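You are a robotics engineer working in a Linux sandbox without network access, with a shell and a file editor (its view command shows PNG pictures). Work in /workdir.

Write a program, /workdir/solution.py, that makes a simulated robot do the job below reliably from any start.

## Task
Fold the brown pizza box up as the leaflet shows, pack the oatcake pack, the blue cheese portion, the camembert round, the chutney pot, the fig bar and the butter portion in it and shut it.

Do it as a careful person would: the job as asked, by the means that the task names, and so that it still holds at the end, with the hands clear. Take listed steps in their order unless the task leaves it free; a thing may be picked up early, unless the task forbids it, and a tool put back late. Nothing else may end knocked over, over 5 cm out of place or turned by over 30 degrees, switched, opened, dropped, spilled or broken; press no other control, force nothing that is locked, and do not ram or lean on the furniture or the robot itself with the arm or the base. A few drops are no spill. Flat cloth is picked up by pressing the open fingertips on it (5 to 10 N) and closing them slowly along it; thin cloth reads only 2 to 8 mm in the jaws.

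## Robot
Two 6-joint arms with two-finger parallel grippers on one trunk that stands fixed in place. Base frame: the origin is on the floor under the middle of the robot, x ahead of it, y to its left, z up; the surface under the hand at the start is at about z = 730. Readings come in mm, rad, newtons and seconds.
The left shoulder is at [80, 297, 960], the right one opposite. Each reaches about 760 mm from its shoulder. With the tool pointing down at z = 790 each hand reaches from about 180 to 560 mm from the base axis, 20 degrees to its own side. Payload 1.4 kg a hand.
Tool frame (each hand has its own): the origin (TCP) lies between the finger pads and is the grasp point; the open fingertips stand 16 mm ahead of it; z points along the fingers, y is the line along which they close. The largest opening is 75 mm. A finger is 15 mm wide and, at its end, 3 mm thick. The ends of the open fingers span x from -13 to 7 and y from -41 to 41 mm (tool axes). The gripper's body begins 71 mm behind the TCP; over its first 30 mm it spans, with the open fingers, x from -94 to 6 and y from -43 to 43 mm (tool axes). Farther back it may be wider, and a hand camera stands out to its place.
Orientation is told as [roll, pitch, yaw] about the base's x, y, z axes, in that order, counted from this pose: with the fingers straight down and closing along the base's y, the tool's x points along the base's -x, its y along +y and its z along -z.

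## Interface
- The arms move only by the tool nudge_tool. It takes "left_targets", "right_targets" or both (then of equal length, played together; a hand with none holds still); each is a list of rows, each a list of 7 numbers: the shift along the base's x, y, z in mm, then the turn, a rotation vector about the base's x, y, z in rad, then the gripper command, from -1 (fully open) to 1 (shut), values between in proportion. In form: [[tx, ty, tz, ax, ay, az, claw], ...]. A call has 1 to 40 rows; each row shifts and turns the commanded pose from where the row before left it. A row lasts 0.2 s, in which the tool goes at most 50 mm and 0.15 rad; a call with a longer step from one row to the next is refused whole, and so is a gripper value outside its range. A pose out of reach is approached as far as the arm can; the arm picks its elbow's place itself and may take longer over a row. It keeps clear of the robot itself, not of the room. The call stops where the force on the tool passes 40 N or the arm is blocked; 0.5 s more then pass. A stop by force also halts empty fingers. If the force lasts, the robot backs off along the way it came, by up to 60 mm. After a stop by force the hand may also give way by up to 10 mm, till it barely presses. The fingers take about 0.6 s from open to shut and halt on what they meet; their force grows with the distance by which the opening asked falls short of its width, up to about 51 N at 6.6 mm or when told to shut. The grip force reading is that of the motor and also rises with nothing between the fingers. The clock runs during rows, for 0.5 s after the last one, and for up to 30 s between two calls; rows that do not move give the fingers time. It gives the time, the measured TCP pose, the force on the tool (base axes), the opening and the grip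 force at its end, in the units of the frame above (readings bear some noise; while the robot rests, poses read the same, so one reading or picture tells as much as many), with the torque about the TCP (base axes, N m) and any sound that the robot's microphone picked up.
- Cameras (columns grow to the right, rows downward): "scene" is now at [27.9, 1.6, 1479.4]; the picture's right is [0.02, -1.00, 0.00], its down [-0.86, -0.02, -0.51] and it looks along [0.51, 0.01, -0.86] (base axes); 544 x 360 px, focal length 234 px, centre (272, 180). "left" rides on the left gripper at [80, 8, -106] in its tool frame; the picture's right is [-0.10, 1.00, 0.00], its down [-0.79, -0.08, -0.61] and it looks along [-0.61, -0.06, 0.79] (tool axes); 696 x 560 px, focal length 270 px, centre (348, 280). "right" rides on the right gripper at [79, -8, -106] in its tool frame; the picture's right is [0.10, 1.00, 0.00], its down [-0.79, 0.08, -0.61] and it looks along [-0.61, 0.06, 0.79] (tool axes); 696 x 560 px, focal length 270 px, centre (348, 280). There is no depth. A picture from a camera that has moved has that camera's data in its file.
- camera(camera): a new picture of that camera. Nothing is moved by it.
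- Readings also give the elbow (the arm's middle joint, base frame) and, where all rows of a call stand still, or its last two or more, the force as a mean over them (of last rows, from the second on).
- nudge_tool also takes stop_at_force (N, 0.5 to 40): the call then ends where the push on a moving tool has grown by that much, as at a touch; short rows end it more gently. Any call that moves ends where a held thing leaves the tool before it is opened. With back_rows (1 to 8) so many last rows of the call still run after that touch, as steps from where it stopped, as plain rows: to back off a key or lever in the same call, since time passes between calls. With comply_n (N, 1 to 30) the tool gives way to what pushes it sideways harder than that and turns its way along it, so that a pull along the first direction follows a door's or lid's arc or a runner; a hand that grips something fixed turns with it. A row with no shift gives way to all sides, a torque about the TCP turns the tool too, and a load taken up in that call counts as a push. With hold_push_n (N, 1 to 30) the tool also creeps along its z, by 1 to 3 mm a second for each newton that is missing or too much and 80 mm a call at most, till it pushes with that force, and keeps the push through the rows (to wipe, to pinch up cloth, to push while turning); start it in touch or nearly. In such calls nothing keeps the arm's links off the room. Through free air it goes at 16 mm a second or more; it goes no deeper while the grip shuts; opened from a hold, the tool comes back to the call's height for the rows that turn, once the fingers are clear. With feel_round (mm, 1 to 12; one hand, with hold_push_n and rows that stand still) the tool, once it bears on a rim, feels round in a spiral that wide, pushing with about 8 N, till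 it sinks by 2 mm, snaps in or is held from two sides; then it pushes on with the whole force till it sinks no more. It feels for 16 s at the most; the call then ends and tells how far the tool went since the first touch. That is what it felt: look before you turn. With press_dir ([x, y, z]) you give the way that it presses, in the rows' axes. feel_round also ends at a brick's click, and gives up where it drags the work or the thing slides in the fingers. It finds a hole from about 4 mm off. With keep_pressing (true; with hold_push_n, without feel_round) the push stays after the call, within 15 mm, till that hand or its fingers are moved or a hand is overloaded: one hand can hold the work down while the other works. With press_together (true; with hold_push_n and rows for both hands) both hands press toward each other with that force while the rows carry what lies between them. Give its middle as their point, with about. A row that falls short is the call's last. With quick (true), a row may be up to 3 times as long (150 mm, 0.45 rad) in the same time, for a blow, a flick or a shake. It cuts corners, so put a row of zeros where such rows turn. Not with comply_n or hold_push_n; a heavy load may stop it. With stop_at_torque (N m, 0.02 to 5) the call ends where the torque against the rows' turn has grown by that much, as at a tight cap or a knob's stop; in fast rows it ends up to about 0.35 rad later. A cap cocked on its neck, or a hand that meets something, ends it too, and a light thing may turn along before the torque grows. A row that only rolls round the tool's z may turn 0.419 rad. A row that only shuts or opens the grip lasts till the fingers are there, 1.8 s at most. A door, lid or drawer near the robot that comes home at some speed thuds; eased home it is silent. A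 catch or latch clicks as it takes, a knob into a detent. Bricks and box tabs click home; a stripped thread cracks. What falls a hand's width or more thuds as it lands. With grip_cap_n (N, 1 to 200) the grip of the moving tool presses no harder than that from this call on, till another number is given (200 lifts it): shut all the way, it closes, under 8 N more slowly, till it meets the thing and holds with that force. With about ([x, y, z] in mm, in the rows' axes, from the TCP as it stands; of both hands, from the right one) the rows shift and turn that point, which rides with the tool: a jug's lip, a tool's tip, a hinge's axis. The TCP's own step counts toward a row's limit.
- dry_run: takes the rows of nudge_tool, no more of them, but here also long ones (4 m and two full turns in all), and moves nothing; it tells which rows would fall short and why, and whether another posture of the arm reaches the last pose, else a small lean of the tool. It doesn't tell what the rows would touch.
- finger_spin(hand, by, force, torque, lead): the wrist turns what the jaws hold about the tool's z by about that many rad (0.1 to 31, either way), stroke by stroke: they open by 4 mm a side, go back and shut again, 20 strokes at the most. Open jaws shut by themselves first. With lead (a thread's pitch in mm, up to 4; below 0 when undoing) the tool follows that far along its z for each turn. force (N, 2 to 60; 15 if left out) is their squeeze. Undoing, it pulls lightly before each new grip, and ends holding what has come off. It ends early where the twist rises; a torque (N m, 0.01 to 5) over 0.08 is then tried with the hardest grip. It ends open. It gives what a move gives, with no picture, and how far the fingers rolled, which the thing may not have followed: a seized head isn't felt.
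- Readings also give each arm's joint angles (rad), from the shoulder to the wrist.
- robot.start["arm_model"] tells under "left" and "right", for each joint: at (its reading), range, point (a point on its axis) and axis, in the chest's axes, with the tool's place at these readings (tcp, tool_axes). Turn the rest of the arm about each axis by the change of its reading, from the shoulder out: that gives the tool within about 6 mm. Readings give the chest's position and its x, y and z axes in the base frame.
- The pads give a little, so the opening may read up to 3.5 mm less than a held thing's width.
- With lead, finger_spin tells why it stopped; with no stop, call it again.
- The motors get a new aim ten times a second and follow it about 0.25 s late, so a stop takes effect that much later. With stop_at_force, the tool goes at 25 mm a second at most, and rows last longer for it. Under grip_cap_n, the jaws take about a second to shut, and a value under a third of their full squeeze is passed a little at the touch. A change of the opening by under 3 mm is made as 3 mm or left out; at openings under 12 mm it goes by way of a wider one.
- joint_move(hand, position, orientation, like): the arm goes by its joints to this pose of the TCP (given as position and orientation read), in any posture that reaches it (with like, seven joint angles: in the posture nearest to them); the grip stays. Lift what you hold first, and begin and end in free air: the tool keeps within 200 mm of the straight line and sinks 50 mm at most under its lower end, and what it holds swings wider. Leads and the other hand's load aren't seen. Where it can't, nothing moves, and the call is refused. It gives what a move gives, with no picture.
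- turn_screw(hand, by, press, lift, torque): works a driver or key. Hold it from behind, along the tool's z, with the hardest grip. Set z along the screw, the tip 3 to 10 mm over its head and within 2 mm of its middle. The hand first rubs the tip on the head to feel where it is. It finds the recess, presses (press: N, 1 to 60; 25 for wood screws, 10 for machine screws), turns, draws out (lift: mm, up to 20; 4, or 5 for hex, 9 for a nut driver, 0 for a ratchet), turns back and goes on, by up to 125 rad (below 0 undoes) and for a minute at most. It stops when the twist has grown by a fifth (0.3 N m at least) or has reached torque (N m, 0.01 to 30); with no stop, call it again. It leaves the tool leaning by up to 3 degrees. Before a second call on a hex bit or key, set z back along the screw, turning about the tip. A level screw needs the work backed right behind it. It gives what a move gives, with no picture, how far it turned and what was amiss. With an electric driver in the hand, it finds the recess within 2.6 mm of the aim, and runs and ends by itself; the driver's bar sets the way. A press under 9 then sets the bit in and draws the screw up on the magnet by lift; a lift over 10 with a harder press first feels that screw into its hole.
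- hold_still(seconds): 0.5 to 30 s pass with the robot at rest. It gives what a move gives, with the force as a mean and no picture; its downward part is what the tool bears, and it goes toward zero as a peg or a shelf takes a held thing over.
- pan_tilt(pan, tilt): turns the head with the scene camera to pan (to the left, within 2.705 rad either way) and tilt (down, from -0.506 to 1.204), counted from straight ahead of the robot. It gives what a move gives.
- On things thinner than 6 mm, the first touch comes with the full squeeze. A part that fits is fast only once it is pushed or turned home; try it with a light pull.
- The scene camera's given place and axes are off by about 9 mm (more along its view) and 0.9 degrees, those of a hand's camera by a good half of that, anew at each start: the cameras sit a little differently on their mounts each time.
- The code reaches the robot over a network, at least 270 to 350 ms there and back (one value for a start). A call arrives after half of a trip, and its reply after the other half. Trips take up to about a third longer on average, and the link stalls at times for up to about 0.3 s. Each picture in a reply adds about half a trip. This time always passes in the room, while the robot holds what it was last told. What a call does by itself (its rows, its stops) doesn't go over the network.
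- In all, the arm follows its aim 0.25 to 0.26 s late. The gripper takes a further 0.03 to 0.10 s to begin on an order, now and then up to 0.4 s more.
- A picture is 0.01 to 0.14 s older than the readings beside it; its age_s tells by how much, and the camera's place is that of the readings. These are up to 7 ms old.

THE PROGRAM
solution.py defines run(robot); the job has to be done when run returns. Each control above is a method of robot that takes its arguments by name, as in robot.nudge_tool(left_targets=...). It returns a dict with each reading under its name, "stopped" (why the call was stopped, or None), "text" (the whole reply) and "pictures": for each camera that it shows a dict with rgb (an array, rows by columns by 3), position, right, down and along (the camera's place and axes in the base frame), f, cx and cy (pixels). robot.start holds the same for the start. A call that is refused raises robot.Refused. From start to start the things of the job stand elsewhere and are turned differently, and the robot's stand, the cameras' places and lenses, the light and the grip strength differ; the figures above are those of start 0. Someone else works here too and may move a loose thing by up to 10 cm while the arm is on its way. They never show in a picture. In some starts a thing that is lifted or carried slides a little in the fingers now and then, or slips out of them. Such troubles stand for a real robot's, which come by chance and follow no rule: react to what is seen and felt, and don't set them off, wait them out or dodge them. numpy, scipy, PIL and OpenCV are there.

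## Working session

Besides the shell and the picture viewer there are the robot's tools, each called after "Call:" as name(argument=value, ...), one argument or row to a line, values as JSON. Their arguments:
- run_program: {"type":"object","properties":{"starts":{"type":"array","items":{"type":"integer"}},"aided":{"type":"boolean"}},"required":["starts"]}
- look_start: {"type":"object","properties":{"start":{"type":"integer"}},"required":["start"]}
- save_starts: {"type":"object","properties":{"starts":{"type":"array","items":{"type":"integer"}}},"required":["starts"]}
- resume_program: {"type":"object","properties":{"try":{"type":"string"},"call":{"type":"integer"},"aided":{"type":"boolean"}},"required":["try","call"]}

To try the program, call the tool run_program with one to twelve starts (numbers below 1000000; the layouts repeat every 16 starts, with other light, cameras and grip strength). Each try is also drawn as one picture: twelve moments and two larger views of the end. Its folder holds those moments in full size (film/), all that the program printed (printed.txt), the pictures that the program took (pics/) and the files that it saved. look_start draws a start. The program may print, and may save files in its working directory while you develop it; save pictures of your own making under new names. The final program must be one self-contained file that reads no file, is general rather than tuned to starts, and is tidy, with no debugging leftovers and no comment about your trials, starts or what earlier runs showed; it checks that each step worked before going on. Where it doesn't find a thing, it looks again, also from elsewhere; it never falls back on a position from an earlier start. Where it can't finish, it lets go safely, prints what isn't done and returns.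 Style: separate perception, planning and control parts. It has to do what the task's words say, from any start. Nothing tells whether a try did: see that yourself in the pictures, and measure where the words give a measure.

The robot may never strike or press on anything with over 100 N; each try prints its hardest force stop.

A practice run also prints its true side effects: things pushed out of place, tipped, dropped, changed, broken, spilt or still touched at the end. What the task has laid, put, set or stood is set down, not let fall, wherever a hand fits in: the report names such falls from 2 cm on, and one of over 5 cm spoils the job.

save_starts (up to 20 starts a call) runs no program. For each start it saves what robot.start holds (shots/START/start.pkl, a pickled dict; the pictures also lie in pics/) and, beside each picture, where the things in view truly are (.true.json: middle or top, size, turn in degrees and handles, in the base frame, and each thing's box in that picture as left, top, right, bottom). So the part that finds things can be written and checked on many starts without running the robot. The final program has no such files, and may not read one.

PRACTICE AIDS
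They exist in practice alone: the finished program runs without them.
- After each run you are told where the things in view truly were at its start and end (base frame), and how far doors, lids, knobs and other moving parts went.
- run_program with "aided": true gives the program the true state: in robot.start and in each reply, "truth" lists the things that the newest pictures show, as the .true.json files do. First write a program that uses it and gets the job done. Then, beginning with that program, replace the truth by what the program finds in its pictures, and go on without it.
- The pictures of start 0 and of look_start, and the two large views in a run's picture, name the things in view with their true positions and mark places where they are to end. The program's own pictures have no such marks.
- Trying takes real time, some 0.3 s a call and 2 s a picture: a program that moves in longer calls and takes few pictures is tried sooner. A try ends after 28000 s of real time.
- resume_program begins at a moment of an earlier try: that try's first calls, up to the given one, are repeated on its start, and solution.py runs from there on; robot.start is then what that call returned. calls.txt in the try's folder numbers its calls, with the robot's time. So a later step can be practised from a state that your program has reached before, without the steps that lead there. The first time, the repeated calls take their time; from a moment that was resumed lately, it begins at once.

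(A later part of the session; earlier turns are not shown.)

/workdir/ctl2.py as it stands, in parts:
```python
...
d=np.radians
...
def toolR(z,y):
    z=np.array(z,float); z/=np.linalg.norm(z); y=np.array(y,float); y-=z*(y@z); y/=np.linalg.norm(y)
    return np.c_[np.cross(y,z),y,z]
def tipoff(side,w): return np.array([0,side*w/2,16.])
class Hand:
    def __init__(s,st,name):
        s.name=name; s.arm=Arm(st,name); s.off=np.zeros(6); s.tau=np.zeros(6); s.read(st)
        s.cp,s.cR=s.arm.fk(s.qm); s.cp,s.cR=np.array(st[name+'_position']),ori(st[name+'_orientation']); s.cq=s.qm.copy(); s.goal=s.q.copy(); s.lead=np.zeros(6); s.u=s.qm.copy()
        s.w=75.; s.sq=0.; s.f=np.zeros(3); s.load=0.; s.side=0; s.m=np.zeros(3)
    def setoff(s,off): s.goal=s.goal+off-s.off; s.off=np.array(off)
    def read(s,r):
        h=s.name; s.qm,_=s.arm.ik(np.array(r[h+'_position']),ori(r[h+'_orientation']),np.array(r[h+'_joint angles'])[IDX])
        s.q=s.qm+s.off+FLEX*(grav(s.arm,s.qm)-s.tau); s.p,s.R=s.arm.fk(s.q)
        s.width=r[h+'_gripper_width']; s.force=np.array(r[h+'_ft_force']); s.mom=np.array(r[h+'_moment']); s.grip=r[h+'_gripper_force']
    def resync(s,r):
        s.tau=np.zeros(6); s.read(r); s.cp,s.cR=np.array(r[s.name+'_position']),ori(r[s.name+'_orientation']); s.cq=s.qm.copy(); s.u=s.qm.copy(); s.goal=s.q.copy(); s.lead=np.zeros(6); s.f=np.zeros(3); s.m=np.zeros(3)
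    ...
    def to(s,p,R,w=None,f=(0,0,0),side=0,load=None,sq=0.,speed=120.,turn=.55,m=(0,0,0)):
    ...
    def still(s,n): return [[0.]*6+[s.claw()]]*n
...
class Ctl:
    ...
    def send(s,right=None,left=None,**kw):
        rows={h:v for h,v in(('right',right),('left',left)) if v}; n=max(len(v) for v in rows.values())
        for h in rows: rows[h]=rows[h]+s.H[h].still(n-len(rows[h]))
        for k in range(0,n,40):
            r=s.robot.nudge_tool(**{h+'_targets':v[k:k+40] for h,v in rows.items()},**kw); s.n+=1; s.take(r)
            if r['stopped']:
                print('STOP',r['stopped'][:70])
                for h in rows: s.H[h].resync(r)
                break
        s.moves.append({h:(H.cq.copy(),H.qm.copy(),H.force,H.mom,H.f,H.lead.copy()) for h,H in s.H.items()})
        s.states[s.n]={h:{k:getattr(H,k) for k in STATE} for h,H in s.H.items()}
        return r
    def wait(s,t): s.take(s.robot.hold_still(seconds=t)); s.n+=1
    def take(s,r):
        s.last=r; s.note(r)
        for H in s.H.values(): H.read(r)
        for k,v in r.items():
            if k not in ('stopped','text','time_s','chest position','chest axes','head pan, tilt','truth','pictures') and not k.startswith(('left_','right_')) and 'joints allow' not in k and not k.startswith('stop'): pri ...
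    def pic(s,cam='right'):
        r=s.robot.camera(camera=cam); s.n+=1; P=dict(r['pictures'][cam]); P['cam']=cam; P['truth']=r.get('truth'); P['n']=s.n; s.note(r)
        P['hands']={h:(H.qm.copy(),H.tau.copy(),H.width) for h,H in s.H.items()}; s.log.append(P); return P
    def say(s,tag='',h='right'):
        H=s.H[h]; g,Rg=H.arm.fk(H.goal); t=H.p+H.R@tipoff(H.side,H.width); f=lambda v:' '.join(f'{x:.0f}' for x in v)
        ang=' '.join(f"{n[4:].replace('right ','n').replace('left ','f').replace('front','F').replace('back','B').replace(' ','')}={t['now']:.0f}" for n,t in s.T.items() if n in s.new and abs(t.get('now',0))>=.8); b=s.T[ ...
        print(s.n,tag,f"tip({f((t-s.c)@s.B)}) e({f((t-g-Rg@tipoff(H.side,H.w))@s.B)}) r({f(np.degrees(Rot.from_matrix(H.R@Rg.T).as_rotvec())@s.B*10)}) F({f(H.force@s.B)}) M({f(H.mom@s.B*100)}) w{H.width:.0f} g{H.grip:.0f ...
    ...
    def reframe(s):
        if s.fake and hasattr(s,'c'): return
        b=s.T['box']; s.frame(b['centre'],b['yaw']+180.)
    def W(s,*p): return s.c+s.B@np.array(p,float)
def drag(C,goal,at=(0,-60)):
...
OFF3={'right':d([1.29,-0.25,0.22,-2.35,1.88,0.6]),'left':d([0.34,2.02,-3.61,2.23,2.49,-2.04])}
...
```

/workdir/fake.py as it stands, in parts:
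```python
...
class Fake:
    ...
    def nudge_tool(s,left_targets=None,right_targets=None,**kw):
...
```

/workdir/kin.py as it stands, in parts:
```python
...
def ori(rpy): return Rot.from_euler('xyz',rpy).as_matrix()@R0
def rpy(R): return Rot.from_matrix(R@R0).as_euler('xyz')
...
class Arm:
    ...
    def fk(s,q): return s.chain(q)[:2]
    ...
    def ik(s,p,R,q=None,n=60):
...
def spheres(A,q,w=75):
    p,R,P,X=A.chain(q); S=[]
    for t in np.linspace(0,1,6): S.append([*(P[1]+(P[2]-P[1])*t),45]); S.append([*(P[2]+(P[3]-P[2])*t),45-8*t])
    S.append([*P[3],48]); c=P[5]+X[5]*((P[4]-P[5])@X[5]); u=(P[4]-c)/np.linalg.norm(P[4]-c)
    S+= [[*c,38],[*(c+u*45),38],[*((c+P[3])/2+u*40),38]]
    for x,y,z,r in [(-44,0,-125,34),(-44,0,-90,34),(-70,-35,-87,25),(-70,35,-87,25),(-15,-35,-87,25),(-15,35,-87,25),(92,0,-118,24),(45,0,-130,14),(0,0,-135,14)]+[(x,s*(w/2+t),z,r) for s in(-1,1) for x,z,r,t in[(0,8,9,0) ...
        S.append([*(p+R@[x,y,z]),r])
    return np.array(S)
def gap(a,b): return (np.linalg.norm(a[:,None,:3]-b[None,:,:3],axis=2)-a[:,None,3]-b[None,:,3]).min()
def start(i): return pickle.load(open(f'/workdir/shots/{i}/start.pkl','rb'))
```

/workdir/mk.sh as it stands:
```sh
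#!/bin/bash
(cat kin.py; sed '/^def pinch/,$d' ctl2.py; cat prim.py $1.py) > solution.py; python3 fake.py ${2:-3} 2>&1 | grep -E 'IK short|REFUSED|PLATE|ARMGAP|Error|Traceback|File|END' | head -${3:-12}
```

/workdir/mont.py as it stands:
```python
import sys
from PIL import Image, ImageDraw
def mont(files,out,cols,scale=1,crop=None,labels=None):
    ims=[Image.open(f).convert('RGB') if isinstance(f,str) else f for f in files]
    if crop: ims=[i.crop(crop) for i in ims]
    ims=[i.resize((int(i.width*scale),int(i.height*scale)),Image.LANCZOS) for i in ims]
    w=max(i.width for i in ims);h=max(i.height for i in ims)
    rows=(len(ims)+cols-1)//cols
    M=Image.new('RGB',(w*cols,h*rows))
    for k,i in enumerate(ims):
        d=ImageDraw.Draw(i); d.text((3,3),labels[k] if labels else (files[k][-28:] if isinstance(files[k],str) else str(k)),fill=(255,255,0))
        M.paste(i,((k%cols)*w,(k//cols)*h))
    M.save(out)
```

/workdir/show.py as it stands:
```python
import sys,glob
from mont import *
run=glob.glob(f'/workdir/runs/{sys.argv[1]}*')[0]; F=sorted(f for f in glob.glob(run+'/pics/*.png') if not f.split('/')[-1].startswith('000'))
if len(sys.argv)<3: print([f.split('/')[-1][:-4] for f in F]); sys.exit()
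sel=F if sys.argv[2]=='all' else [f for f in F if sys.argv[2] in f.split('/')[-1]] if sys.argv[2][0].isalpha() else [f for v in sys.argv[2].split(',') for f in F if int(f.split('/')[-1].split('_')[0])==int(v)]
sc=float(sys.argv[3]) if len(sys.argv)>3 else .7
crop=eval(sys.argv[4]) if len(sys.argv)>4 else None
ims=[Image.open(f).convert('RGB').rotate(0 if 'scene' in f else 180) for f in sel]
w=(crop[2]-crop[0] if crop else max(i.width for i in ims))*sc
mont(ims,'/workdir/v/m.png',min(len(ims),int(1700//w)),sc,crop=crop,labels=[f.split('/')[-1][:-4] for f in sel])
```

View /workdir/v/top.png

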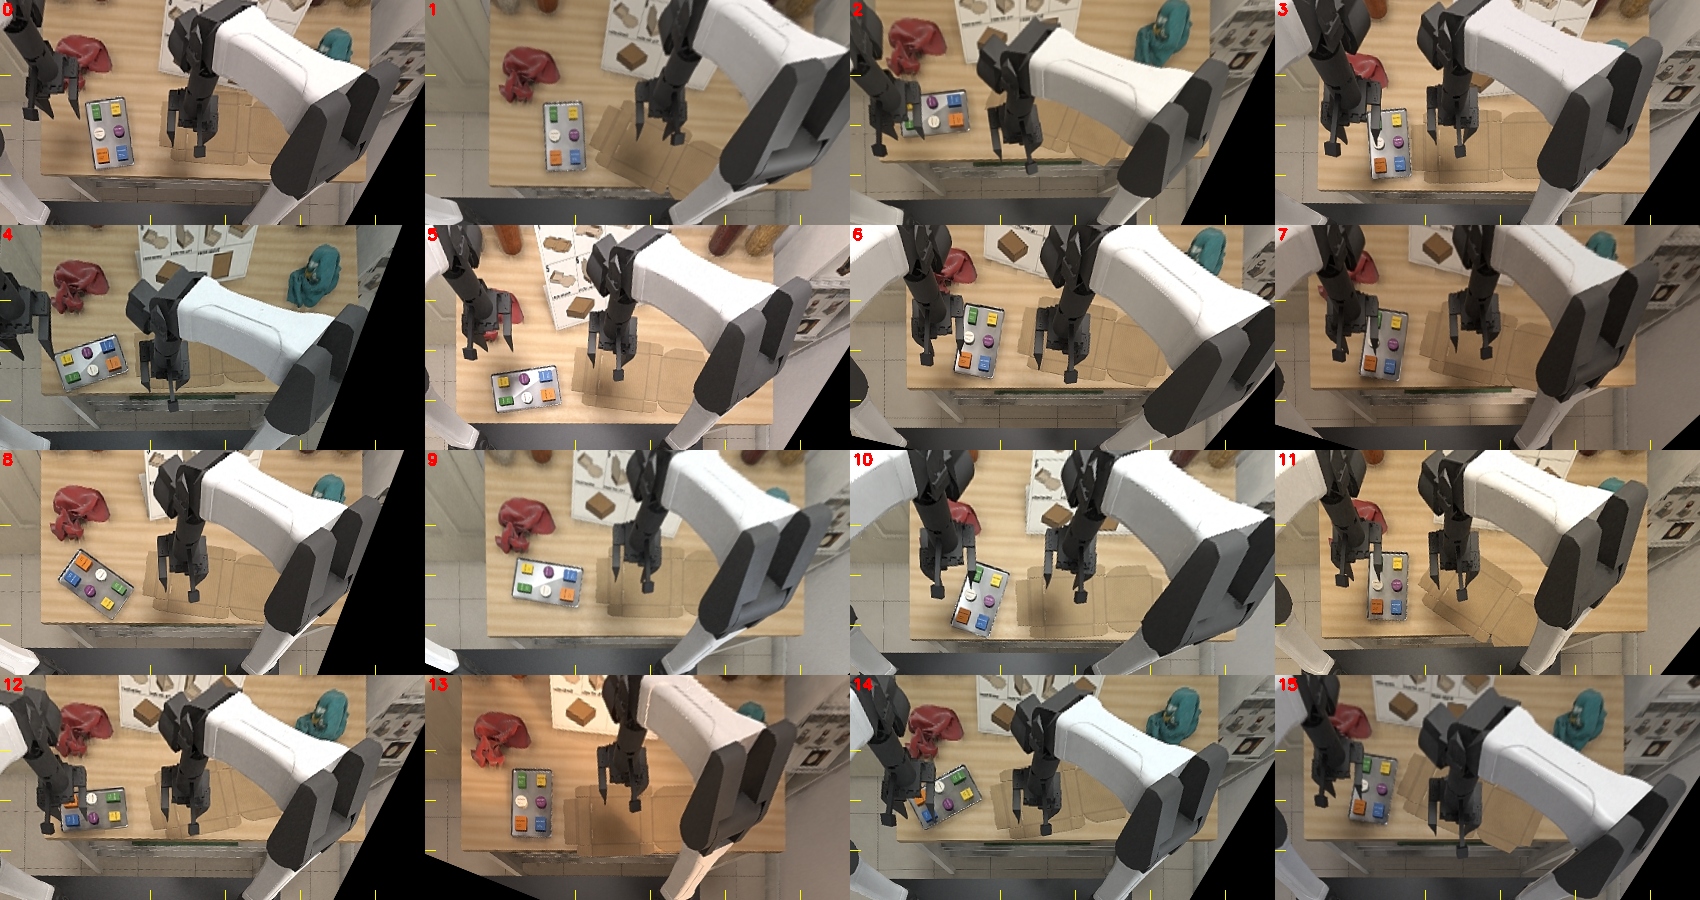

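```bash
cd /workdir && cat > prim.py <<'E'
UP=np.array([0,0,1.])
def ang(C,n,k=0): return k if C.fake else C.T['box '+n]['now']
class Crease:
    def __init__(s,c,e,L,sgn): s.c,s.e,s.L,s.sgn=c,np.array(e,float),L,sgn
    def R(s,ph): return toolR(s.e*np.sin(d(ph))-UP*np.cos(d(ph)),-s.sgn*s.e)
    def wv(s,a,th,ph):
        x,z=a+s.L*np.cos(d(th))+1.5*np.sin(d(th)),s.L*np.sin(d(th))-1.5*np.cos(d(th))-1.5
        return x*np.cos(d(ph))+z*np.sin(d(ph)),-x*np.sin(d(ph))+z*np.cos(d(ph))
def land(C,H,K,a,ph,N,load,w=75):
    p=K.c-a*K.e; g=K.sgn
    C.send(H.to(p+UP*max(65,H.p[2]-760),K.R(ph),w,side=g,speed=200,turn=.7)+H.still(2)+H.to(p+UP*6,K.R(ph),side=g,speed=90)+H.still(1)+H.to(p,K.R(ph),f=-N*UP,side=g,load=g*load)); return p
def leave(C,H,K,p,ph,w,name):
    g=K.sgn
    C.send(H.to(p,K.R(ph),H.width,f=-8*UP,side=g,sq=2)+H.to(p,K.R(ph),w,f=-8*UP,side=g),grip_cap_n=200)
    C.send(H.to(p+UP*5,K.R(ph),side=g)+H.to(p+UP*65,K.R(0),side=g)); C.pic(); C.say(name+' up'); C.reframe()
def lift(C,H,K,name,a=18,N=22,S=15,top=20,more=0):
    g=K.sgn; p=land(C,H,K,a,-3,N,.4); F=-N*UP-2*K.e
    C.send(H.to(p,K.R(-3),K.L+a-2,f=F,side=g,load=.6*g,sq=8)+H.still(2),grip_cap_n=S); C.say(name+' closed'); w=H.width
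    C.send(H.to(p,K.R(8),w,f=F,side=g,sq=25,turn=.14)+H.to(p,K.R(top),w,f=F,side=g,sq=25,turn=.25)); C.pic(); C.say(name+' rolled')
    if more:
        top=40; C.send(H.to(p,K.R(top),H.width-3,f=-17*UP-3*K.e,side=g,sq=25,turn=.25),grip_cap_n=more); C.pic(); C.say(name+' more')
    leave(C,H,K,p,top-15,75,name)
def fold(C,H,K,th0,name,a=22,N=18,S=10,top=40,hold=10):
    g=K.sgn; w=K.wv(a,th0,-3)[0]; p=land(C,H,K,a,-3,N,.6 if th0<15 else 1); F=-N*UP-3*K.e
    C.send(H.to(p,K.R(-3),w,f=F,side=g,sq=10)+H.still(2),grip_cap_n=S); C.pic(); C.say(name+' closed')
    C.send(H.to(p,K.R(top/2),H.width-4,f=F,side=g,sq=20,turn=.3)); C.pic(); C.say(name+' half')
    C.send(H.to(p,K.R(top),H.width,f=F*.85,side=g,sq=75,turn=.3)+H.still(4)); C.pic(); C.say(name+' top')
    if H.width<30: C.wait(hold)
    leave(C,H,K,p,top-25 if H.width>30 else 5,75 if H.width>30 else 65,name)
def side(C,H,sx,n,more,**kw):
    K=lambda: Crease(C.W(94*sx,0,3),sx*C.B[:,0],49,sx); th=ang(C,n,0)
    for k in range(5):
        if th<6: lift(C,H,K(),n[0]+' lift',more=more); th=ang(C,n,10)
        elif th<70: fold(C,H,K(),th,n[0]+' fold',**kw); th=ang(C,n,th+35)
E
cat > e25.py <<'E'
def run(robot):
    C=Ctl(robot); H=C.Rt; H.setoff(OFF3['right']); C.L.setoff(OFF3['left']); C.reframe(); W=C.W
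    drag(C,np.array([430,-200.]),at=(0,-70)); C.send(H.to(W(60,-20,80),ori(d([0,0,60])),speed=200)); C.pic()
    side(C,H,1,'left side',0,S=10)
    C.send(H.to(W(-50,0,90),ori(d([0,0,90])),speed=200)); C.pic()
    side(C,H,-1,'right side',11,S=13)
E
./mk.sh e25 3
```

```text
END 68 98.0
```

Call:
run_program(
  starts=[3],
  aided=true,
)

```text
start 3: the program crashed; ended at 136 s after 61 calls; force stops 0; side effects: graze is still touched; picture: runs/031_start3/film.png
truly, at the start (base frame, mm): brown pizza box middle [419.0, -136.0, 731.0], turned -179.0 degrees; oatcake pack middle [337.0, 185.0, 743.0], turned -85.0 degrees; brown pizza box inside top [419.0, -138.0, 733.0], turned -179.0 degrees; blue cheese portion middle [343.0, 109.0, 742.0], turned -85.0 degrees; camembert round middle [422.0, 192.0, 743.0], turned -85.0 degrees; chutney pot middle [428.0, 117.0, 743.0], turned -85.0 degrees; fig bar middle [506.0, 200.0, 742.0], turned -85.0 degrees; butter portion middle [513.0, 124.0, 742.0], turned -85.0 degrees; brown pizza box right front ear middle [297.0, -14.0, 731.0], turned to -0.0 degrees (shut 90.0, open 0.0); brown pizza box right side middle [300.0, -139.0, 731.0], turned to 0.0 degrees (shut 90.0, open 0.0); brown pizza box front wall middle [415.0, -12.0, 731.0], turned to -0.0 degrees (shut 90.0, open 0.0); brown pizza box wall top middle [415.0, 15.0, 731.0], turned to -0.0 degrees (shut 90.0, open 0.0); brown pizza box inner wall middle [414.0, 43.0, 731.0], turned to 0.0 degrees (shut 90.0, open 0.0); brown pizza box right back ear middle [303.0, -262.0, 731.0], turned to 0.0 degrees (shut 90.0, open 0.0); steel tray middle [425.0, 154.0, 736.0], turned -85.0 degrees; brown pizza box left front ear middle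 [534.0, -8.0, 731.0], turned to -0.0 degrees (shut 90.0, open 0.0)
truly, at the end (base frame, mm): brown pizza box middle [367.0, -204.0, 731.0], turned -173.0 degrees; oatcake pack middle [337.0, 185.0, 743.0], turned -85.0 degrees; brown pizza box inside top [367.0, -206.0, 733.0], turned -173.0 degrees; blue cheese portion middle [343.0, 109.0, 742.0], turned -85.0 degrees; camembert round middle [422.0, 192.0, 743.0], turned -85.0 degrees; chutney pot middle [428.0, 117.0, 743.0], turned -85.0 degrees; fig bar middle [506.0, 200.0, 742.0], turned -85.0 degrees; butter portion middle [513.0, 124.0, 742.0], turned -85.0 degrees; brown pizza box right side middle [249.0, -218.0, 732.0], turned to 0.3 degrees (shut 90.0, open 0.0); brown pizza box right back ear middle [263.0, -340.0, 732.0], turned to 0.2 degrees (shut 90.0, open 0.0); brown pizza box right front ear middle [235.0, -94.0, 732.0], turned to 0.3 degrees (shut 90.0, open 0.0); brown pizza box back wall middle [381.0, -327.0, 731.0], turned to 0.0 degrees (shut 90.0, open 0.0); brown pizza box front wall middle [352.0, -81.0, 732.0], turned to 0.2 degrees (shut 90.0, open 0.0); brown pizza box wall top middle [349.0, -53.0, 732.0], turned to -0.1 degrees (shut 90.0, open 0.0); brown pizza box inner wall middle [346.0, -26.0, 732.0], turned to -0.0 degrees (shut 90.0, open 0.0); brown pizza box right lid wing middle [287.0, -461.0, 732.0], turned to 0.2 degrees (shut 90.0, open 0.0)
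truly, parts that move: brown pizza box right front ear turns from 90 (shut) to 0 (open) degrees: -0 at the start, -0 to 0.3 on the way, 0.3 at the end; brown pizza box right side turns from 90 (shut) to 0 (open) degrees: 0 at the start, 0 to 0.3 on the way, 0.3 at the end; brown pizza box front wall turns from 90 (shut) to 0 (open) degrees: -0 at the start, -0 to 0.8 on the way, 0.2 at the end; brown pizza box wall top turns from 90 (shut) to 0 (open) degrees: -0 at the start, -0.1 to -0 on the way, -0.1 at the end; brown pizza box inner wall turns from 90 (shut) to 0 (open) degrees: 0 at the start, 0 to 0 on the way, -0 at the end; brown pizza box right back ear turns from 90 (shut) to 0 (open) degrees: 0 at the start, 0 to 0.2 on the way, 0.2 at the end; brown pizza box left front ear turns from 90 (shut) to 0 (open) degrees: -0 at the start, -0 to 0.2 on the way, 0.1 at the end; brown pizza box back wall turns from 90 (shut) to 0 (open) degrees: -0 at the start, -0 to 2.2 on the way, 0 at the end
 -8 -5) w65 g0 | fside=12 [373 -204 6 t0]
50 l fold closed tip(79 -1 2) e(7 -1 -1) r(-1 -8 3) F(3 0 20) M(-1 -74 13) w61 g0 | fside=3 [373 -204 6 t3]
52 l fold half tip(79 -1 1) e(7 -1 -2) r(-0 6 7) F(7 -1 16) M(5 18 15) w39 g0 | fside=11 [373 -204 6 t0]
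54 l fold top tip(75 -2 2) e(3 -2 -1) r(-3 27 3) F(1 1 17) M(8 -17 3) w0 g41 | fside=11 [369 -204 6 t0]
58 l fold up tip(68 -1 61) e(-4 -1 -7) r(0 6 4) F(0 -0 -3) M(-7 -0 -6) w65 g0 | fside=11 [367 -204 7 t0]
EXTRA 61 right hand out of reach, approached as far as the arm can row 10 (row 10: the arm would meet the robot's body; short by 4.0 mm and 0.017 rad)
Traceback (most recent call last):
  File "solution.py", line 181, in run
    side(C,H,-1,'right side',11,S=13)
    ~~~~^^^^^^^^^^^^^^^^^^^^^^^^^^^^^
  File "solution.py", line 174, in side
    if th<6: lift(C,H,K(),n[0]+' lift',more=more); th=ang(C,n,10)
             ~~~~^^^^^^^^^^^^^^^^^^^^^^^^^^^^^^^^
  File "solution.py", line 158, in lift
    g=K.sgn; p=land(C,H,K,a,-3,N,.4); F=-N*UP-2*K.e
               ~~~~^^^^^^^^^^^^^^^^^
  File "solution.py", line 152, in land
    C.send(H.to(p+UP*max(65,H.p[2]-760),K.R(ph),w,side=g,speed=200,turn=.7)+H.still(2)+H.to(p+UP*6,K.R(ph),side=g,speed=90)+H.still(1)+H.to(p,K.R(ph),f=-N*UP,side=g,load=g*load)); return p
    ~~~~~~^^^^^^^^^^^^^^^^^^^^^^^^^^^^^^^^^^^^^^^^^^^^^^^^^^^^^^^^^^^^^^^^^^^^^^^^^^^^^^^^^^^^^^^^^^^^^^^^^^^^^^^^^^^^^^^^^^^^^^^^^^^^^^^^^^^^^^^^^^^^^^^^^^^^^^^^^^^^^^^^^^^^^^^^
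  File "solution.py", line 104, in send
    r=s.robot.nudge_tool(**{h+'_targets':v[k:k+40] for h,v in rows.items()},**kw); s.n+=1; s.take(r)
                                                                                           ~~~~~~^^^
  File "solution.py", line 117, in take
    if k not in ('stopped','text','time_s','chest position','chest axes','head pan, tilt','truth','pictures') and not k.startswith(('left_','right_')) and 'joints allow' not in k and not k.startswith('stop'): print('EXTRA',s.n,k,v); assert 'out of reach' not in k
                                                                                                                                                                                                                                                ^^^^^^^^^^^^^^^^^^^^^^^
AssertionError
```

```bash
cd /workdir && head -24 runs/031_start3/printed.txt && python3 show.py 031 13,19,21,23,30,32,34 0.6
```

```text
6 dragged tip(7 -98 62) e(4 1 -1) r(-1 -4 -1) F(-0 -1 -3) M(-4 -5 2) w75 g0 |  [430 -198 1 t0]
10 l lift closed tip(78 1 -0) e(2 1 -3) r(3 -12 -0) F(7 -0 20) M(-20 60 9) w68 g15 | fside=1 [431 -198 1 t0]
12 l lift rolled tip(79 0 1) e(3 0 -2) r(9 -5 3) F(5 1 18) M(-3 53 17) w64 g10 | fside=32 [431 -198 1 t0]
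15 l lift up tip(82 2 67) e(6 2 -1) r(5 -15 1) F(-7 -1 -0) M(-3 -6 -2) w75 g0 | fside=14 [430 -198 1 t0]
18 l fold closed tip(77 3 0) e(5 3 -3) r(5 -11 2) F(5 1 15) M(-20 33 4) w67 g7 | fside=15 [430 -198 1 t0]
20 l fold half tip(77 3 1) e(5 3 -2) r(11 -4 4) F(7 0 15) M(2 34 12) w58 g6 | fside=44 [426 -199 2 t0]
STOP stopped in row 10 (right hand): the arm was blocked (hand on something
22 l fold top tip(72 2 2) e(6 -0 4) r(0 0 0) F(0 0 2) M(16 20 3) w44 g9 | fside=48 [405 -203 3 t0]
25 l fold up tip(80 2 66) e(8 2 -2) r(6 -19 4) F(-10 -2 0) M(-6 -8 -3) w75 g0 | fside=20 [405 -202 3 t0]
28 l fold closed tip(81 -1 1) e(9 -1 -2) r(-1 -14 3) F(2 -2 19) M(4 -47 13) w59 g2 | Fwall=1 fside=3 [404 -202 3 t3]
30 l fold half tip(84 -1 1) e(12 -1 -2) r(1 -2 5) F(6 -1 14) M(5 4 16) w33 g0 | fside=11 [404 -202 3 t0]
STOP stopped in row 10 (right hand): the arm was blocked; the commanded pos
32 l fold top tip(72 -1 0) e(13 0 10) r(0 0 0) F(1 0 2) M(6 2 -1) w0 g41 | fside=11 [394 -202 4 t0]
36 l fold up tip(65 -1 58) e(-7 -1 -10) r(-1 16 5) F(-0 1 -1) M(-4 -9 -3) w65 g0 | fside=12 [389 -203 5 t0]
39 l fold closed tip(79 -1 2) e(7 -1 -1) r(-4 -6 2) F(4 1 19) M(-6 -74 8) w62 g0 | fside=3 [389 -203 5 t3]
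41 l fold half tip(79 -1 1) e(7 -1 -2) r(1 6 8) F(7 -1 15) M(5 17 15) w38 g0 | fside=11 [382 -203 5 t0]
43 l fold top tip(73 -1 2) e(1 -1 -1) r(-3 27 5) F(2 -1 17) M(12 -17 1) w0 g41 | fside=11 [376 -204 6 t0]
47 l fold up tip(71 0 60) e(-1 0 -8) r(1 6 4) F(1 1 -3) M(-9 -8 -5) w65 g0 | fside=12 [373 -204 6 t0]
50 l fold closed tip(79 -1 2) e(7 -1 -1) r(-1 -8 3) F(3 0 20) M(-1 -74 13) w61 g0 | fside=3 [373 -204 6 t3]
52 l fold half tip(79 -1 1) e(7 -1 -2) r(-0 6 7) F(7 -1 16) M(5 18 15) w39 g0 | fside=11 [373 -204 6 t0]
54 l fold top tip(75 -2 2) e(3 -2 -1) r(-3 27 3) F(1 1 17) M(8 -17 3) w0 g41 | fside=11 [369 -204 6 t0]
58 l fold up tip(68 -1 61) e(-4 -1 -7) r(0 6 4) F(0 -0 -3) M(-7 -0 -6) w65 g0 | fside=11 [367 -204 7 t0]
EXTRA 61 right hand out of reach, approached as far as the arm can row 10 (row 10: the arm would meet the robot's body; short by 4.0 mm and 0.017 rad)
Traceback (most recent call last):
```

View /workdir/v/m.png

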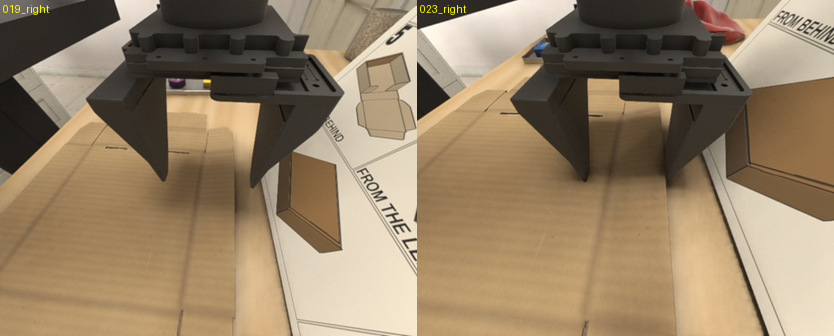

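```bash
cd /workdir && grep -h -o "stopped in.*" runs/0*/calls.txt | cut -c1-330 | sort | uniq -c | sort -rn | head -5; sed -n 20,24p runs/031_start3/calls.txt | cut -c1-300; grep -l joint_move e*.py; python3 - <<'E'
import pickle,numpy as np
np.set_printoptions(precision=1,suppress=True,linewidth=200)
M=pickle.load(open('/workdir/runs/031_start3/moves.pkl','rb'))
for i,m in enumerate(M):
    cq,qm,F,mom,f,lead=m['right']
    if not np.any(f): print(i,'cmd-meas',(cq-qm)*1000,'lead',lead*1000)
E
```

```text
20 37.1 s camera
21 41.2 s nudge_tool
22 41.5 s camera
23 44.0 s nudge_tool
24 46.0 s nudge_tool
0 cmd-meas [  4.4  19.  -19.8 -17.8 -14.6 -18.7] lead [ -4.8  17.  -12.  -13.  -12.  -10. ]
5 cmd-meas [  2.7 -26.3  -0.8  17.4 -12.8   6. ] lead [  4.8 -17.  -12.   13.  -12.   10. ]
6 cmd-meas [  3.2  21.9 -15.4  16.1  -7.2 -27.2] lead [  4.8  17.  -12.   13.  -10.3 -10. ]
11 cmd-meas [ -6.   24.  -22.6  44.9 -11.1  -9.4] lead [ -4.8  17.  -12.   13.  -12.  -10. ]
15 cmd-meas [0. 0. 0. 0. 0. 0.] lead [0. 0. 0. 0. 0. 0.]
17 cmd-meas [ -4.9  25.3 -29.6  57.9 -11.   -3.5] lead [ -4.8  17.  -12.   13.  -12.  -10. ]
21 cmd-meas [0. 0. 0. 0. 0. 0.] lead [0. 0. 0. 0. 0. 0.]
23 cmd-meas [ -5.9 -14.8 -33.6  20.3  -6.9  -2.5] lead [ -4.8  -0.8 -12.   13.  -12.  -10. ]
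29 cmd-meas [ -4.9 -31.1 -19.7  25.1  -7.1  -3.9] lead [ -4.8 -17.  -12.   13.  -12.  -10. ]
35 cmd-meas [ -5.3 -23.7 -32.8  29.6  -8.9  -2.7] lead [ -4.8 -17.  -12.   13.  -12.  -10. ]
36 cmd-meas [ 12.2 -21.1 -12.3 -16.3   6.   34.9] lead [  4.8 -17.   12.  -13.  -12.   10. ]
```

```bash
cd /workdir && python3 show.py 031; python3 show.py 031 23,26,29,32,36,39 0.8 "(100,60,696,440)"
```

```text
['010_right', '015_right', '019_right', '023_right', '025_right', '028_right', '031_right', '036_right', '038_right', '041_right', '046_right', '051_right', '053_right', '056_right', '061_right', '065_right', '067_right', '070_right', '075_right', '078_right']
```

View /workdir/v/m.png

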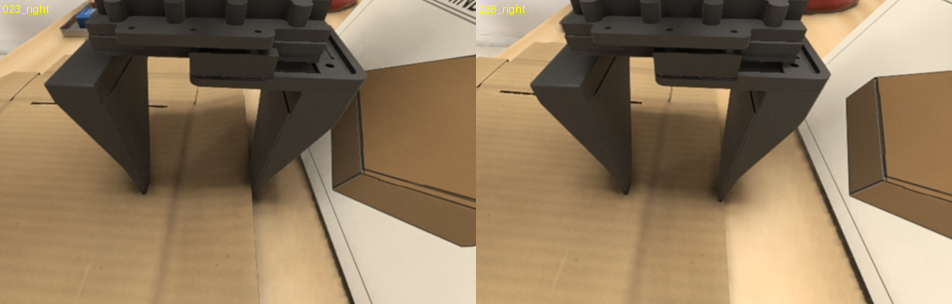

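```bash
cd /workdir
cat > e26.py <<'E'
def run(robot):
    C=Ctl(robot); H=C.Rt; A=H.arm
    if C.fake: return
    C.send(H.to([380,-300,900],ori([0,0,0]))+H.still(4)); q0=H.cq.copy(); dq=np.array([.04,.05,-.05,.09,.06,.08])
    def go(qs,n):
        rows=[]
        for q in qs:
            p,R=A.fk(q); rows.append([*map(float,np.r_[p-H.cp,Rot.from_matrix(R@H.cR.T).as_rotvec()]),-1.]); H.cp,H.cR=p,R
        r=C.send(rows+H.still(n)); a=H.qm.copy(); t=r['time_s']; C.wait(1.5); b=H.qm.copy(); s=np.sign(qs[-1]-qs[-2])
        print(n,'left',(b-a)*s*1000,'static',(qs[-1]-b)*s*1000)
    for sc,n in((.6,0),(.6,1),(.6,2),(.2,0)):
        go([q0+dq*sc*k for k in range(1,7)],n); go([q0+dq*sc*k for k in range(5,-1,-1)],n)
    r=robot.joint_move(hand='right',position=[400,-300,850],orientation=[0,0,0.3]); print(r['text'][:900]); C.take(r)
    H.cp,H.cR=np.array([400,-300,850.]),ori([0,0,.3]); q0,_=A.ik(H.cp,H.cR,H.qm); print((q0-H.qm)*1000); dq=dq*[1,-1,1,1,1,1]
    go([q0+dq*.2*k for k in range(1,7)],0); go([q0+dq*.2*k for k in range(5,-1,-1)],0)
    r=robot.nudge_tool(right_targets=[[-4,0,-12,0,0,0,-1]]*35); print(r['text'][:600])
    robot.nudge_tool(right_targets=[[0,0,20,0,0,0,-1]]*5)
E
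./mk.sh e26 3
```

```text
END 0 0
```

Call:
run_program(
  starts=[3],
)

```text
start 3: the program ran to its end; ended at 56 s after 24 calls; force stops 1, the hardest at 49 N; side effects: none; picture: runs/032_start3/film.png
truly, at the start (base frame, mm): brown pizza box middle [419.0, -136.0, 731.0], turned -179.0 degrees; oatcake pack middle [337.0, 185.0, 743.0], turned -85.0 degrees; brown pizza box inside top [419.0, -138.0, 733.0], turned -179.0 degrees; blue cheese portion middle [343.0, 109.0, 742.0], turned -85.0 degrees; camembert round middle [422.0, 192.0, 743.0], turned -85.0 degrees; chutney pot middle [428.0, 117.0, 743.0], turned -85.0 degrees; fig bar middle [506.0, 200.0, 742.0], turned -85.0 degrees; butter portion middle [513.0, 124.0, 742.0], turned -85.0 degrees; brown pizza box right front ear middle [297.0, -14.0, 731.0], turned to -0.0 degrees (shut 90.0, open 0.0); brown pizza box right side middle [300.0, -139.0, 731.0], turned to 0.0 degrees (shut 90.0, open 0.0); brown pizza box front wall middle [415.0, -12.0, 731.0], turned to -0.0 degrees (shut 90.0, open 0.0); brown pizza box wall top middle [415.0, 15.0, 731.0], turned to -0.0 degrees (shut 90.0, open 0.0); brown pizza box inner wall middle [414.0, 43.0, 731.0], turned to 0.0 degrees (shut 90.0, open 0.0); brown pizza box right back ear middle [303.0, -262.0, 731.0], turned to 0.0 degrees (shut 90.0, open 0.0); steel tray middle [425.0, 154.0, 736.0], turned -85.0 degrees; brown pizza box left front ear middle [534.0, -8.0, 731.0], turned to -0.0 degrees (shut 90.0, open 0.0)
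truly, at the end (base frame, mm): brown pizza box middle [419.0, -136.0, 731.0], turned -179.0 degrees; oatcake pack middle [337.0, 185.0, 743.0], turned -85.0 degrees; brown pizza box inside top [419.0, -138.0, 733.0], turned -179.0 degrees; blue cheese portion middle [343.0, 109.0, 742.0], turned -85.0 degrees; camembert round middle [422.0, 192.0, 743.0], turned -85.0 degrees; chutney pot middle [428.0, 117.0, 743.0], turned -85.0 degrees; fig bar middle [506.0, 200.0, 742.0], turned -85.0 degrees; butter portion middle [513.0, 124.0, 742.0], turned -85.0 degrees; brown pizza box right back ear middle [303.0, -262.0, 732.0], turned to 0.2 degrees (shut 90.0, open 0.0); brown pizza box back wall middle [422.0, -260.0, 731.0], turned to -0.0 degrees (shut 90.0, open 0.0); brown pizza box right lid wing middle [316.0, -385.0, 732.0], turned to 0.1 degrees (shut 90.0, open 0.0); brown pizza box lid middle [425.0, -378.0, 731.0], turned to 0.0 degrees (shut 90.0, open 0.0); brown pizza box right side middle [300.0, -139.0, 732.0], turned to 0.2 degrees (shut 90.0, open 0.0); brown pizza box left back ear middle [540.0, -256.0, 732.0], turned to 0.0 degrees (shut 90.0, open 0.0); brown pizza box left lid wing middle [534.0, -379.0, 731.0], turned to 0.0 degrees (shut 90.0, open 0.0); brown pizza box lid flap middle [428.0, -492.0, 731.0], turned to -0.0 degrees (shut 90.0, open 0.0)
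truly, parts that move: brown pizza box right front ear turns from 90 (shut) to 0 (open) degrees: -0 at the start, -0 to -0 on the way, -0 at the end; brown pizza box right side turns from 90 (shut) to 0 (open) degrees: 0 at the start, 0 to 0.2 on the way, 0.2 at the end; brown pizza box front wall turns from 90 (shut) to 0 (open) degrees: -0 at the start, -0 to -0 on the way, -0 at the end; brown pizza box wall top turns from 90 (shut) to 0 (open) degrees: -0 at the start, -0 to -0 on the way, -0 at the end; brown pizza box inner wall turns from 90 (shut) to 0 (open) degrees: 0 at the start, 0 to 0 on the way, 0 at the end; brown pizza box right back ear turns from 90 (shut) to 0 (open) degrees: 0 at the start, 0 to 0.2 on the way, 0.2 at the end; brown pizza box left front ear turns from 90 (shut) to 0 (open) degrees: -0 at the start, -0 to -0 on the way, -0 at the end; brown pizza box back wall turns from 90 (shut) to 0 (open) degrees: -0 at the start, -0 to -0 on the way, -0 at the end
0 left [ 2.1  3.9  7.5 12.3 12.5 12.6] static [ 3.5 17.2  7.9  7.6  8.7  5.7]
0 left [-0.5  4.8  8.9 15.2  6.9  9.5] static [ 7.4 19.9  6.3  6.3 14.4 11.6]
1 left [0.5 2.4 3.6 5.2 3.1 4.5] static [ 5.9 17.5  9.1  7.6 10.5  8.4]
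1 left [0.3 1.2 3.4 2.1 3.  4.3] static [ 2.3 26.9 15.1 10.2  9.4  8.5]
2 left [0.7 1.7 4.1 2.9 4.9 1. ] static [ 4.  15.5  4.3  6.2  8.   8.2]
2 left [0.  0.4 0.5 0.2 0.  0. ] static [ 0.7 23.1 11.4 10.2 10.4  5.9]
0 left [ 0.1 -0.7 -0.3  0.7  1.9  2.1] static [ 7.5 22.3 20.1 15.9 11.4 13.3]
0 left [0.3 1.3 1.7 3.4 3.  2.3] static [ 5.2 28.2 17.5 13.2 11.4 12.4]
time_s: 41.2
left_position: [290.9, 165.5, 993.3]
left_orientation: [0.004, -0.004, -0.01]
left_ft_force: [0.3, 0.1, -0.2]
left_moment: [-0.04, -0.04, 0.0]
left_gripper_width: 75.1
left_gripper_force: 0.1
left_joint angles: [0.459, 0.127, 0.0, 1.637, 1.375, 1.576, 0.449]
left_elbow: [107.9, 276.0, 1222.1]
right_position: [393.2, -299.8, 854.4]
right_orientation: [0.004, 0.026, 0.255]
right_ft_force: [1.1, 0.4, 0.4]
right_moment: [-0.05, 0.06, -0.01]
right_gripper_width: 75.1
right_gripper_force: 0.2
right_joint angles: [0.031, 0.511, 0.0, 1.693, 0.962, 1.574, -0.223]
right_elbow: [208.9, -294.9, 1189.9]
chest position: [-0.1, 0.0, 959.8]
chest axes: [[1.0, 0.0, 0.0], [0.0, 1.0, 0.0], [0.0, 0.0, 1.0]]
head pan, tilt: [-0.152, 1.091]
[  3.1   4.8   6.2 -37.2  -1.9 -41.9]
0 left [1.1 0.7 1.1 6.3 4.8 5.1] static [ 1.  19.9 12.6  5.1 10.3  7.3]
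0 left [ 1.9  1.  -0.8  2.1  4.7  3.8] static [ 4.2 13.1 14.7 13.2  8.6  9.2]
time_s: 53.8
left_position: [290.9, 165.5, 993.3]
left_orientation: [0.004, -0.004, -0.01]
left_ft_force: [0.2, 0.1, -0.4]
left_moment: [0.0, -0.01, 0.01]
left_gripper_width: 75.1
left_gripper_force: 0.1
left_joint angles: [0.459, 0.127, 0.0, 1.637, 1.375, 1.576, 0.449]
left_elbow: [107.9, 276.0, 1222.1]
right_position: [364.2, -300.2, 748.3]
right_orientation: [0.019, -0.009, 0.3]
right_ft_force: [1.6, 0.2, 5.5]
right_moment: [0.29, 0.03, -0.04]
right_gripper_width: 74.8
right_gripper_force: 0.0
right_joint angles: [0.028, 0.625, 0.0, 2.011, 0.503, 1.55, -0.274]
right_elbow: [234.1, -295.1, 1
```

```bash
cd /workdir
python3 - <<'E'
s=open('/workdir/ctl2.py').read()
s=s.replace("""    def wait(s,t):""","""    def sync(s,H):
        H.robot_stop=False
        if s.fake: return
        p,R=H.cp,H.cR; r=s.robot.joint_move(hand=H.name,position=list(map(float,p)),orientation=list(map(float,rpy(R)))); s.n+=1; s.take(r)
    def wait(s,t):""")
s=s.replace("for h in rows: s.H[h].resync(r)","for h in rows: s.H[h].resync(r); s.H[h].robot_stop=True").replace("print('STOP',r['stopped'][:70])","print('STOP',r['stopped'][:170])")
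s=s.replace("s.side=0; s.m=np.zeros(3)\n","s.side=0; s.m=np.zeros(3); s.robot_stop=False\n",1)
s=s.replace("print('EXTRA',s.n,k,v); assert","print('EXTRA',s.n,k,str(v)[:150]); assert")
s=s.replace("s.log.append(P); return P","s.log.append(P); P['rgb']=np.array(P['rgb']); return P")
open('/workdir/ctl2.py','w').write(s)
E
cat > show.py <<'E'
import sys,glob,pickle
from mont import *
run=glob.glob(f'/workdir/runs/{sys.argv[1]}*')[0]; L=pickle.load(open(run+'/log.pkl','rb'))
if len(sys.argv)<3: print([(P['n'],P['cam'][0]) for P in L]); sys.exit()
a=sys.argv[2]
sel=L if a=='all' else [P for P in L if P['cam']==a] if a[0].isalpha() else [P for P in L if int(a.split('-')[0])<=P['n']<=int(a.split('-')[1])] if '-' in a else [P for v in a.split(',') for P in L if P['n']==int(v)]
sc=float(sys.argv[3]) if len(sys.argv)>3 else .6
crop=eval(sys.argv[4]) if len(sys.argv)>4 else None
ims=[Image.fromarray(P['rgb']).rotate(0 if P['cam']=='scene' else 180) for P in sel]
w=(crop[2]-crop[0] if crop else max(i.width for i in ims))*sc
mont(ims,'/workdir/v/m.png',min(len(ims),int(1700//w)),sc,crop=crop,labels=[f"{P['n']} {P['cam']}" for P in sel])
E
cat > prim.py <<'E'
UP=np.array([0,0,1.])
def ang(C,n,k=0): return k if C.fake else C.T['box '+n]['now']
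def rot(ax,deg): return Rot.from_rotvec(np.array(ax,float)/np.linalg.norm(ax)*d(deg)).as_matrix()
class Crease:
    def __init__(s,c,e,L,sgn): s.c,s.e,s.L,s.sgn=c,np.array(e,float),L,sgn
    def R(s,ph): return toolR(s.e*np.sin(d(ph))-UP*np.cos(d(ph)),-s.sgn*s.e)
    def wv(s,a,th,ph):
        x,z=a+s.L*np.cos(d(th))+1.5*np.sin(d(th)),s.L*np.sin(d(th))-1.5*np.cos(d(th))-1.5
        return x*np.cos(d(ph))+z*np.sin(d(ph)),-x*np.sin(d(ph))+z*np.cos(d(ph))
def snd(C,H,rows,**kw): return C.send(**{H.name:rows},**kw)
def land(C,H,K,a,ph,N,load,w=75):
    p=K.c-a*K.e; g=K.sgn
    snd(C,H,H.to(p+UP*max(65,H.p[2]-760),K.R(ph),w,side=g,speed=200,turn=.7)+H.still(2)+H.to(p+UP*3,K.R(ph),side=g,speed=80)+H.still(1)+H.to(p,K.R(ph),f=-N*UP,side=g,load=g*load)); return p
def leave(C,H,K,p,ph,w,name):
    g=K.sgn
    snd(C,H,H.to(p,K.R(ph),H.width,f=-6*UP,side=g,sq=2)+H.to(p,K.R(ph),w,f=-6*UP,side=g),grip_cap_n=200)
    snd(C,H,H.to(p+UP*5,K.R(ph),side=g)+H.to(p+UP*65,K.R(0),side=g))
    if H.robot_stop: C.sync(H)
    C.pic(); C.say(name+' up'); C.reframe()
def lift(C,H,K,name,a=18,N=22,S=15,top=20):
    g=K.sgn; p=land(C,H,K,a,-3,N,.4); F=-N*UP-2*K.e
    snd(C,H,H.to(p,K.R(-3),K.L+a-2,f=F,side=g,load=.6*g,sq=8)+H.still(2),grip_cap_n=S); w=H.width
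    snd(C,H,H.to(p,K.R(8),w,f=F,side=g,sq=25,turn=.14)+H.to(p,K.R(top),w,f=F,side=g,sq=25,turn=.25)); C.pic(); C.say(name+' rolled')
    leave(C,H,K,p,top-12,75,name)
def corner(C,H,K,th0,top,name,hold=12):
    g=K.sgn; a,N=(8,20) if th0<20 else (4,15); F=-N*UP; w=K.wv(a,th0,-3)[0]; p=land(C,H,K,a,-3,N,.6 if th0<15 else 1,min(w+20,75))
    snd(C,H,H.to(p,K.R(-3),w,f=F,side=g,sq=10)+H.still(2),grip_cap_n=14)
    snd(C,H,H.to(p,K.R(18),H.width,f=F,side=g,sq=20,turn=.3)); p=K.c-K.e
    snd(C,H,H.to(p,K.R(top),H.width,f=-11*UP,side=g,sq=75,m=.4*np.cross(K.e,UP),turn=.3)+H.still(4),grip_cap_n=25); C.pic(); C.say(name+' top'); done=H.width<12
    if done: C.wait(hold)
    leave(C,H,K,K.c-4*K.e,0 if done else top-28,50 if done else 65,name); return done
def side(C,H,sx,n,top):
    K=lambda: Crease(C.W(94*sx,0,3),sx*C.B[:,0],49,sx); th=ang(C,n,0)
    for k in range(5):
        if th<6: lift(C,H,K(),n[0]+' lift'); th=ang(C,n,10)
        elif th<70: corner(C,H,K(),th,top,n[0]+' corner'); th=ang(C,n,th+35)
def slanted(H,p,g,lo=10,w=30):
    e=np.r_[p[:2]-H.arm.pt[0][:2],0]; e/=np.linalg.norm(e)
    for ph in range(lo,70,3):
        R=toolR(e*np.sin(d(ph))-UP*np.cos(d(ph)),-g*e)
        if all(H.arm.ik(p+UP*z-R@tipoff(g,w)+e*8,R)[1]<.1 for z in(0,60)): return R,ph
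def pin(C,H,p,g=1,N=15,lo=25):
    R,ph=slanted(H,p,g,lo); print('pin slant',ph)
    snd(C,H,H.to(p+UP*70,R,30,side=g,speed=200,turn=.7)+H.still(2)+H.to(p+UP*3,R,side=g,speed=80)+H.still(1)+H.to(p,R,f=-N*UP,side=g)); H.pinned=(p,R,g)
def unpin(C,H,up=70):
    p,R=H.arm.fk(H.goal); g=H.side; p=p+R@tipoff(g,H.w); snd(C,H,H.to(p+UP*3,R,side=g)+H.to(p+UP*up,R,side=g))
def ear(C,H,sx,sy,lean,name,top=150,r=42,u=22):
    X,Y=C.B[:,0],C.B[:,1]; ax=UP*np.cos(d(lean))+sx*X*np.sin(d(lean)); c=C.W(94*sx,95.5*sy,1.5)+ax*u
    def pose(th):
        e=rot(ax,sx*sy*th)@(sy*Y); return c+r*e,toolR(-ax,np.cross(-ax,sx*e))
    p,R=pose(0)
    snd(C,H,H.to(p+UP*60,R,45,speed=200,turn=.7)+H.still(2)+H.to(p,R,speed=70)+H.to(p,R,3,sq=10)+H.still(3),grip_cap_n=18); C.say(name+' closed'); rows=[]
    for th in np.linspace(0,top,26)[1:]: rows+=H.to(*pose(th),sq=10,m=ax*sx*sy*.15)
    snd(C,H,rows+H.still(10)); C.pic(); C.say(name+' top'); rows=[]
    for th in np.linspace(top,85,12)[1:]: rows+=H.to(*pose(th),sq=10)
    p,R=pose(85); snd(C,H,rows+H.still(1)+H.to(p,R,28)+H.still(2)+H.to(p+UP*60,R),grip_cap_n=200); C.pic(); C.say(name+' up'); C.reframe()
def ears(C):
    H,L=C.Rt,C.L
    for sx,sy,at in((1,-1,(0,125)),(-1,-1,None),(-1,1,(40,180)),(1,1,(-40,180))):
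        if at:
            if L.f.any(): unpin(C,L,20)
            pin(C,L,C.W(*at,3))
        ear(C,H,sx,sy,8,'ear'+'nf'[sx>0]+'BF'[sy>0])
    unpin(C,L)
E
cat > e27.py <<'E'
def run(robot):
    C=Ctl(robot); H=C.Rt; H.setoff(OFF3['right']); C.L.setoff(OFF3['left']); C.reframe(); W=C.W
    drag(C,np.array([412,-200.]),at=(0,-70))
    C.send(H.to(W(-50,0,90),ori(d([0,0,90])),speed=200)); C.pic()
    side(C,H,-1,'right side',50)
    C.send(H.to(W(60,-20,100),ori(d([0,0,70])),speed=200)); C.pic()
    side(C,H,1,'left side',52)
    ears(C)
E
./mk.sh e27 3
```

```text
IK short right [ 319.  -201.6  733. ] 5.0
IK short right [ 319.  -201.6  733. ] 9.2
ARMGAP 72 -22
ARMGAP 77 -26
IK short right [506.6 -60.8 813.3] 4.2
IK short right [465.9 -99.9 819.1] 20.0
END 84 192.80000000000007
```

```bash
cd /workdir && cat > g1.py <<'E'
exec(open('kin.py').read()); exec(open('ctl2.py').read().split('def pinch')[0]); exec(open('prim.py').read())
st=start(3); R_,L_=Hand(st,'right'),Hand(st,'left')
for c in([412,-200,730],[412,-280,730]):
  c=np.array(c,float); X,Y=np.eye(3)[:2]
  for sx,sy in((-1,1),(1,1),(1,-1),(-1,-1)):
    for lean in(8,4,0,-4):
        ax=UP*np.cos(d(lean))+sx*X*np.sin(d(lean)); o=c+[94*sx,95.5*sy,1.5]+ax*22; S=[]; ok=True; q=None
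        for th,z in((0,50),(0,0),(45,0),(90,0),(90,50),(120,0),(150,0)):
            e=rot(ax,sx*sy*th)@(sy*Y); q,er=R_.arm.ik(o+42*e+UP*z,toolR(-ax,np.cross(-ax,sx*e)),q); ok&=er<.1; S.append(spheres(R_.arm,q,30))
        if ok: break
    S=np.vstack(S); out=[]
    for at in((-70,190),(0,190),(70,190),(0,125)):
        for g in(1,-1):
            for lo in(25,40,52):
                p=c+[*at,3]; R,ph=slanted(L_,p,g,lo); q,_=L_.arm.ik(p-R@tipoff(g,30),R); out.append((round(gap(S,spheres(L_.arm,q,30))),at,g,ph))
    print(c[:2],sx,sy,'lean',lean,ok,sorted(out)[::-1][:7] if sy>0 else [o for o in out if o[1]==(0,125)])
E
python3 g1.py
```

```text
[ 412. -200.] -1 1 lean 8 True [(-14, (-70, 190), 1, 52), (-27, (70, 190), 1, 52), (-30, (0, 190), 1, 52), (-30, (0, 190), 1, 25), (-32, (70, 190), 1, 25), (-32, (-70, 190), -1, 52), (-35, (0, 125), 1, 52)]
[ 412. -200.] 1 1 lean 8 True [(96, (-70, 190), -1, 52), (77, (-70, 190), -1, 40), (71, (-70, 190), 1, 52), (57, (-70, 190), -1, 25), (47, (-70, 190), 1, 40), (36, (0, 190), -1, 52), (32, (0, 190), 1, 52)]
[ 412. -200.] 1 -1 lean 8 True [(74, (0, 125), 1, 25), (101, (0, 125), 1, 40), (116, (0, 125), 1, 52), (64, (0, 125), -1, 25), (94, (0, 125), -1, 40), (107, (0, 125), -1, 52)]
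[ 412. -200.] -1 -1 lean 8 True [(29, (0, 125), 1, 25), (54, (0, 125), 1, 40), (76, (0, 125), 1, 52), (16, (0, 125), -1, 25), (30, (0, 125), -1, 40), (45, (0, 125), -1, 52)]
[ 412. -280.] -1 1 lean 8 True [(-14, (-70, 190), 1, 52), (-27, (70, 190), -1, 52), (-29, (-70, 190), -1, 52), (-30, (70, 190), 1, 25), (-30, (0, 190), 1, 25), (-31, (70, 190), 1, 52), (-34, (0, 190), 1, 52)]
[ 412. -280.] 1 1 lean 8 True [(94, (-70, 190), -1, 52), (76, (-70, 190), -1, 40), (64, (-70, 190), 1, 52), (52, (-70, 190), -1, 25), (40, (-70, 190), 1, 40), (36, (0, 190), -1, 52), (30, (0, 190), 1, 52)]
[ 412. -280.] 1 -1 lean 8 True [(73, (0, 125), 1, 25), (101, (0, 125), 1, 40), (115, (0, 125), 1, 52), (66, (0, 125), -1, 25), (95, (0, 125), -1, 40), (109, (0, 125), -1, 52)]
[ 412. -280.] -1 -1 lean 8 True [(38, (0, 125), 1, 25), (65, (0, 125), 1, 40), (87, (0, 125), 1, 52), (19, (0, 125), -1, 25), (36, (0, 125), -1, 40), (53, (0, 125), -1, 52)]
```

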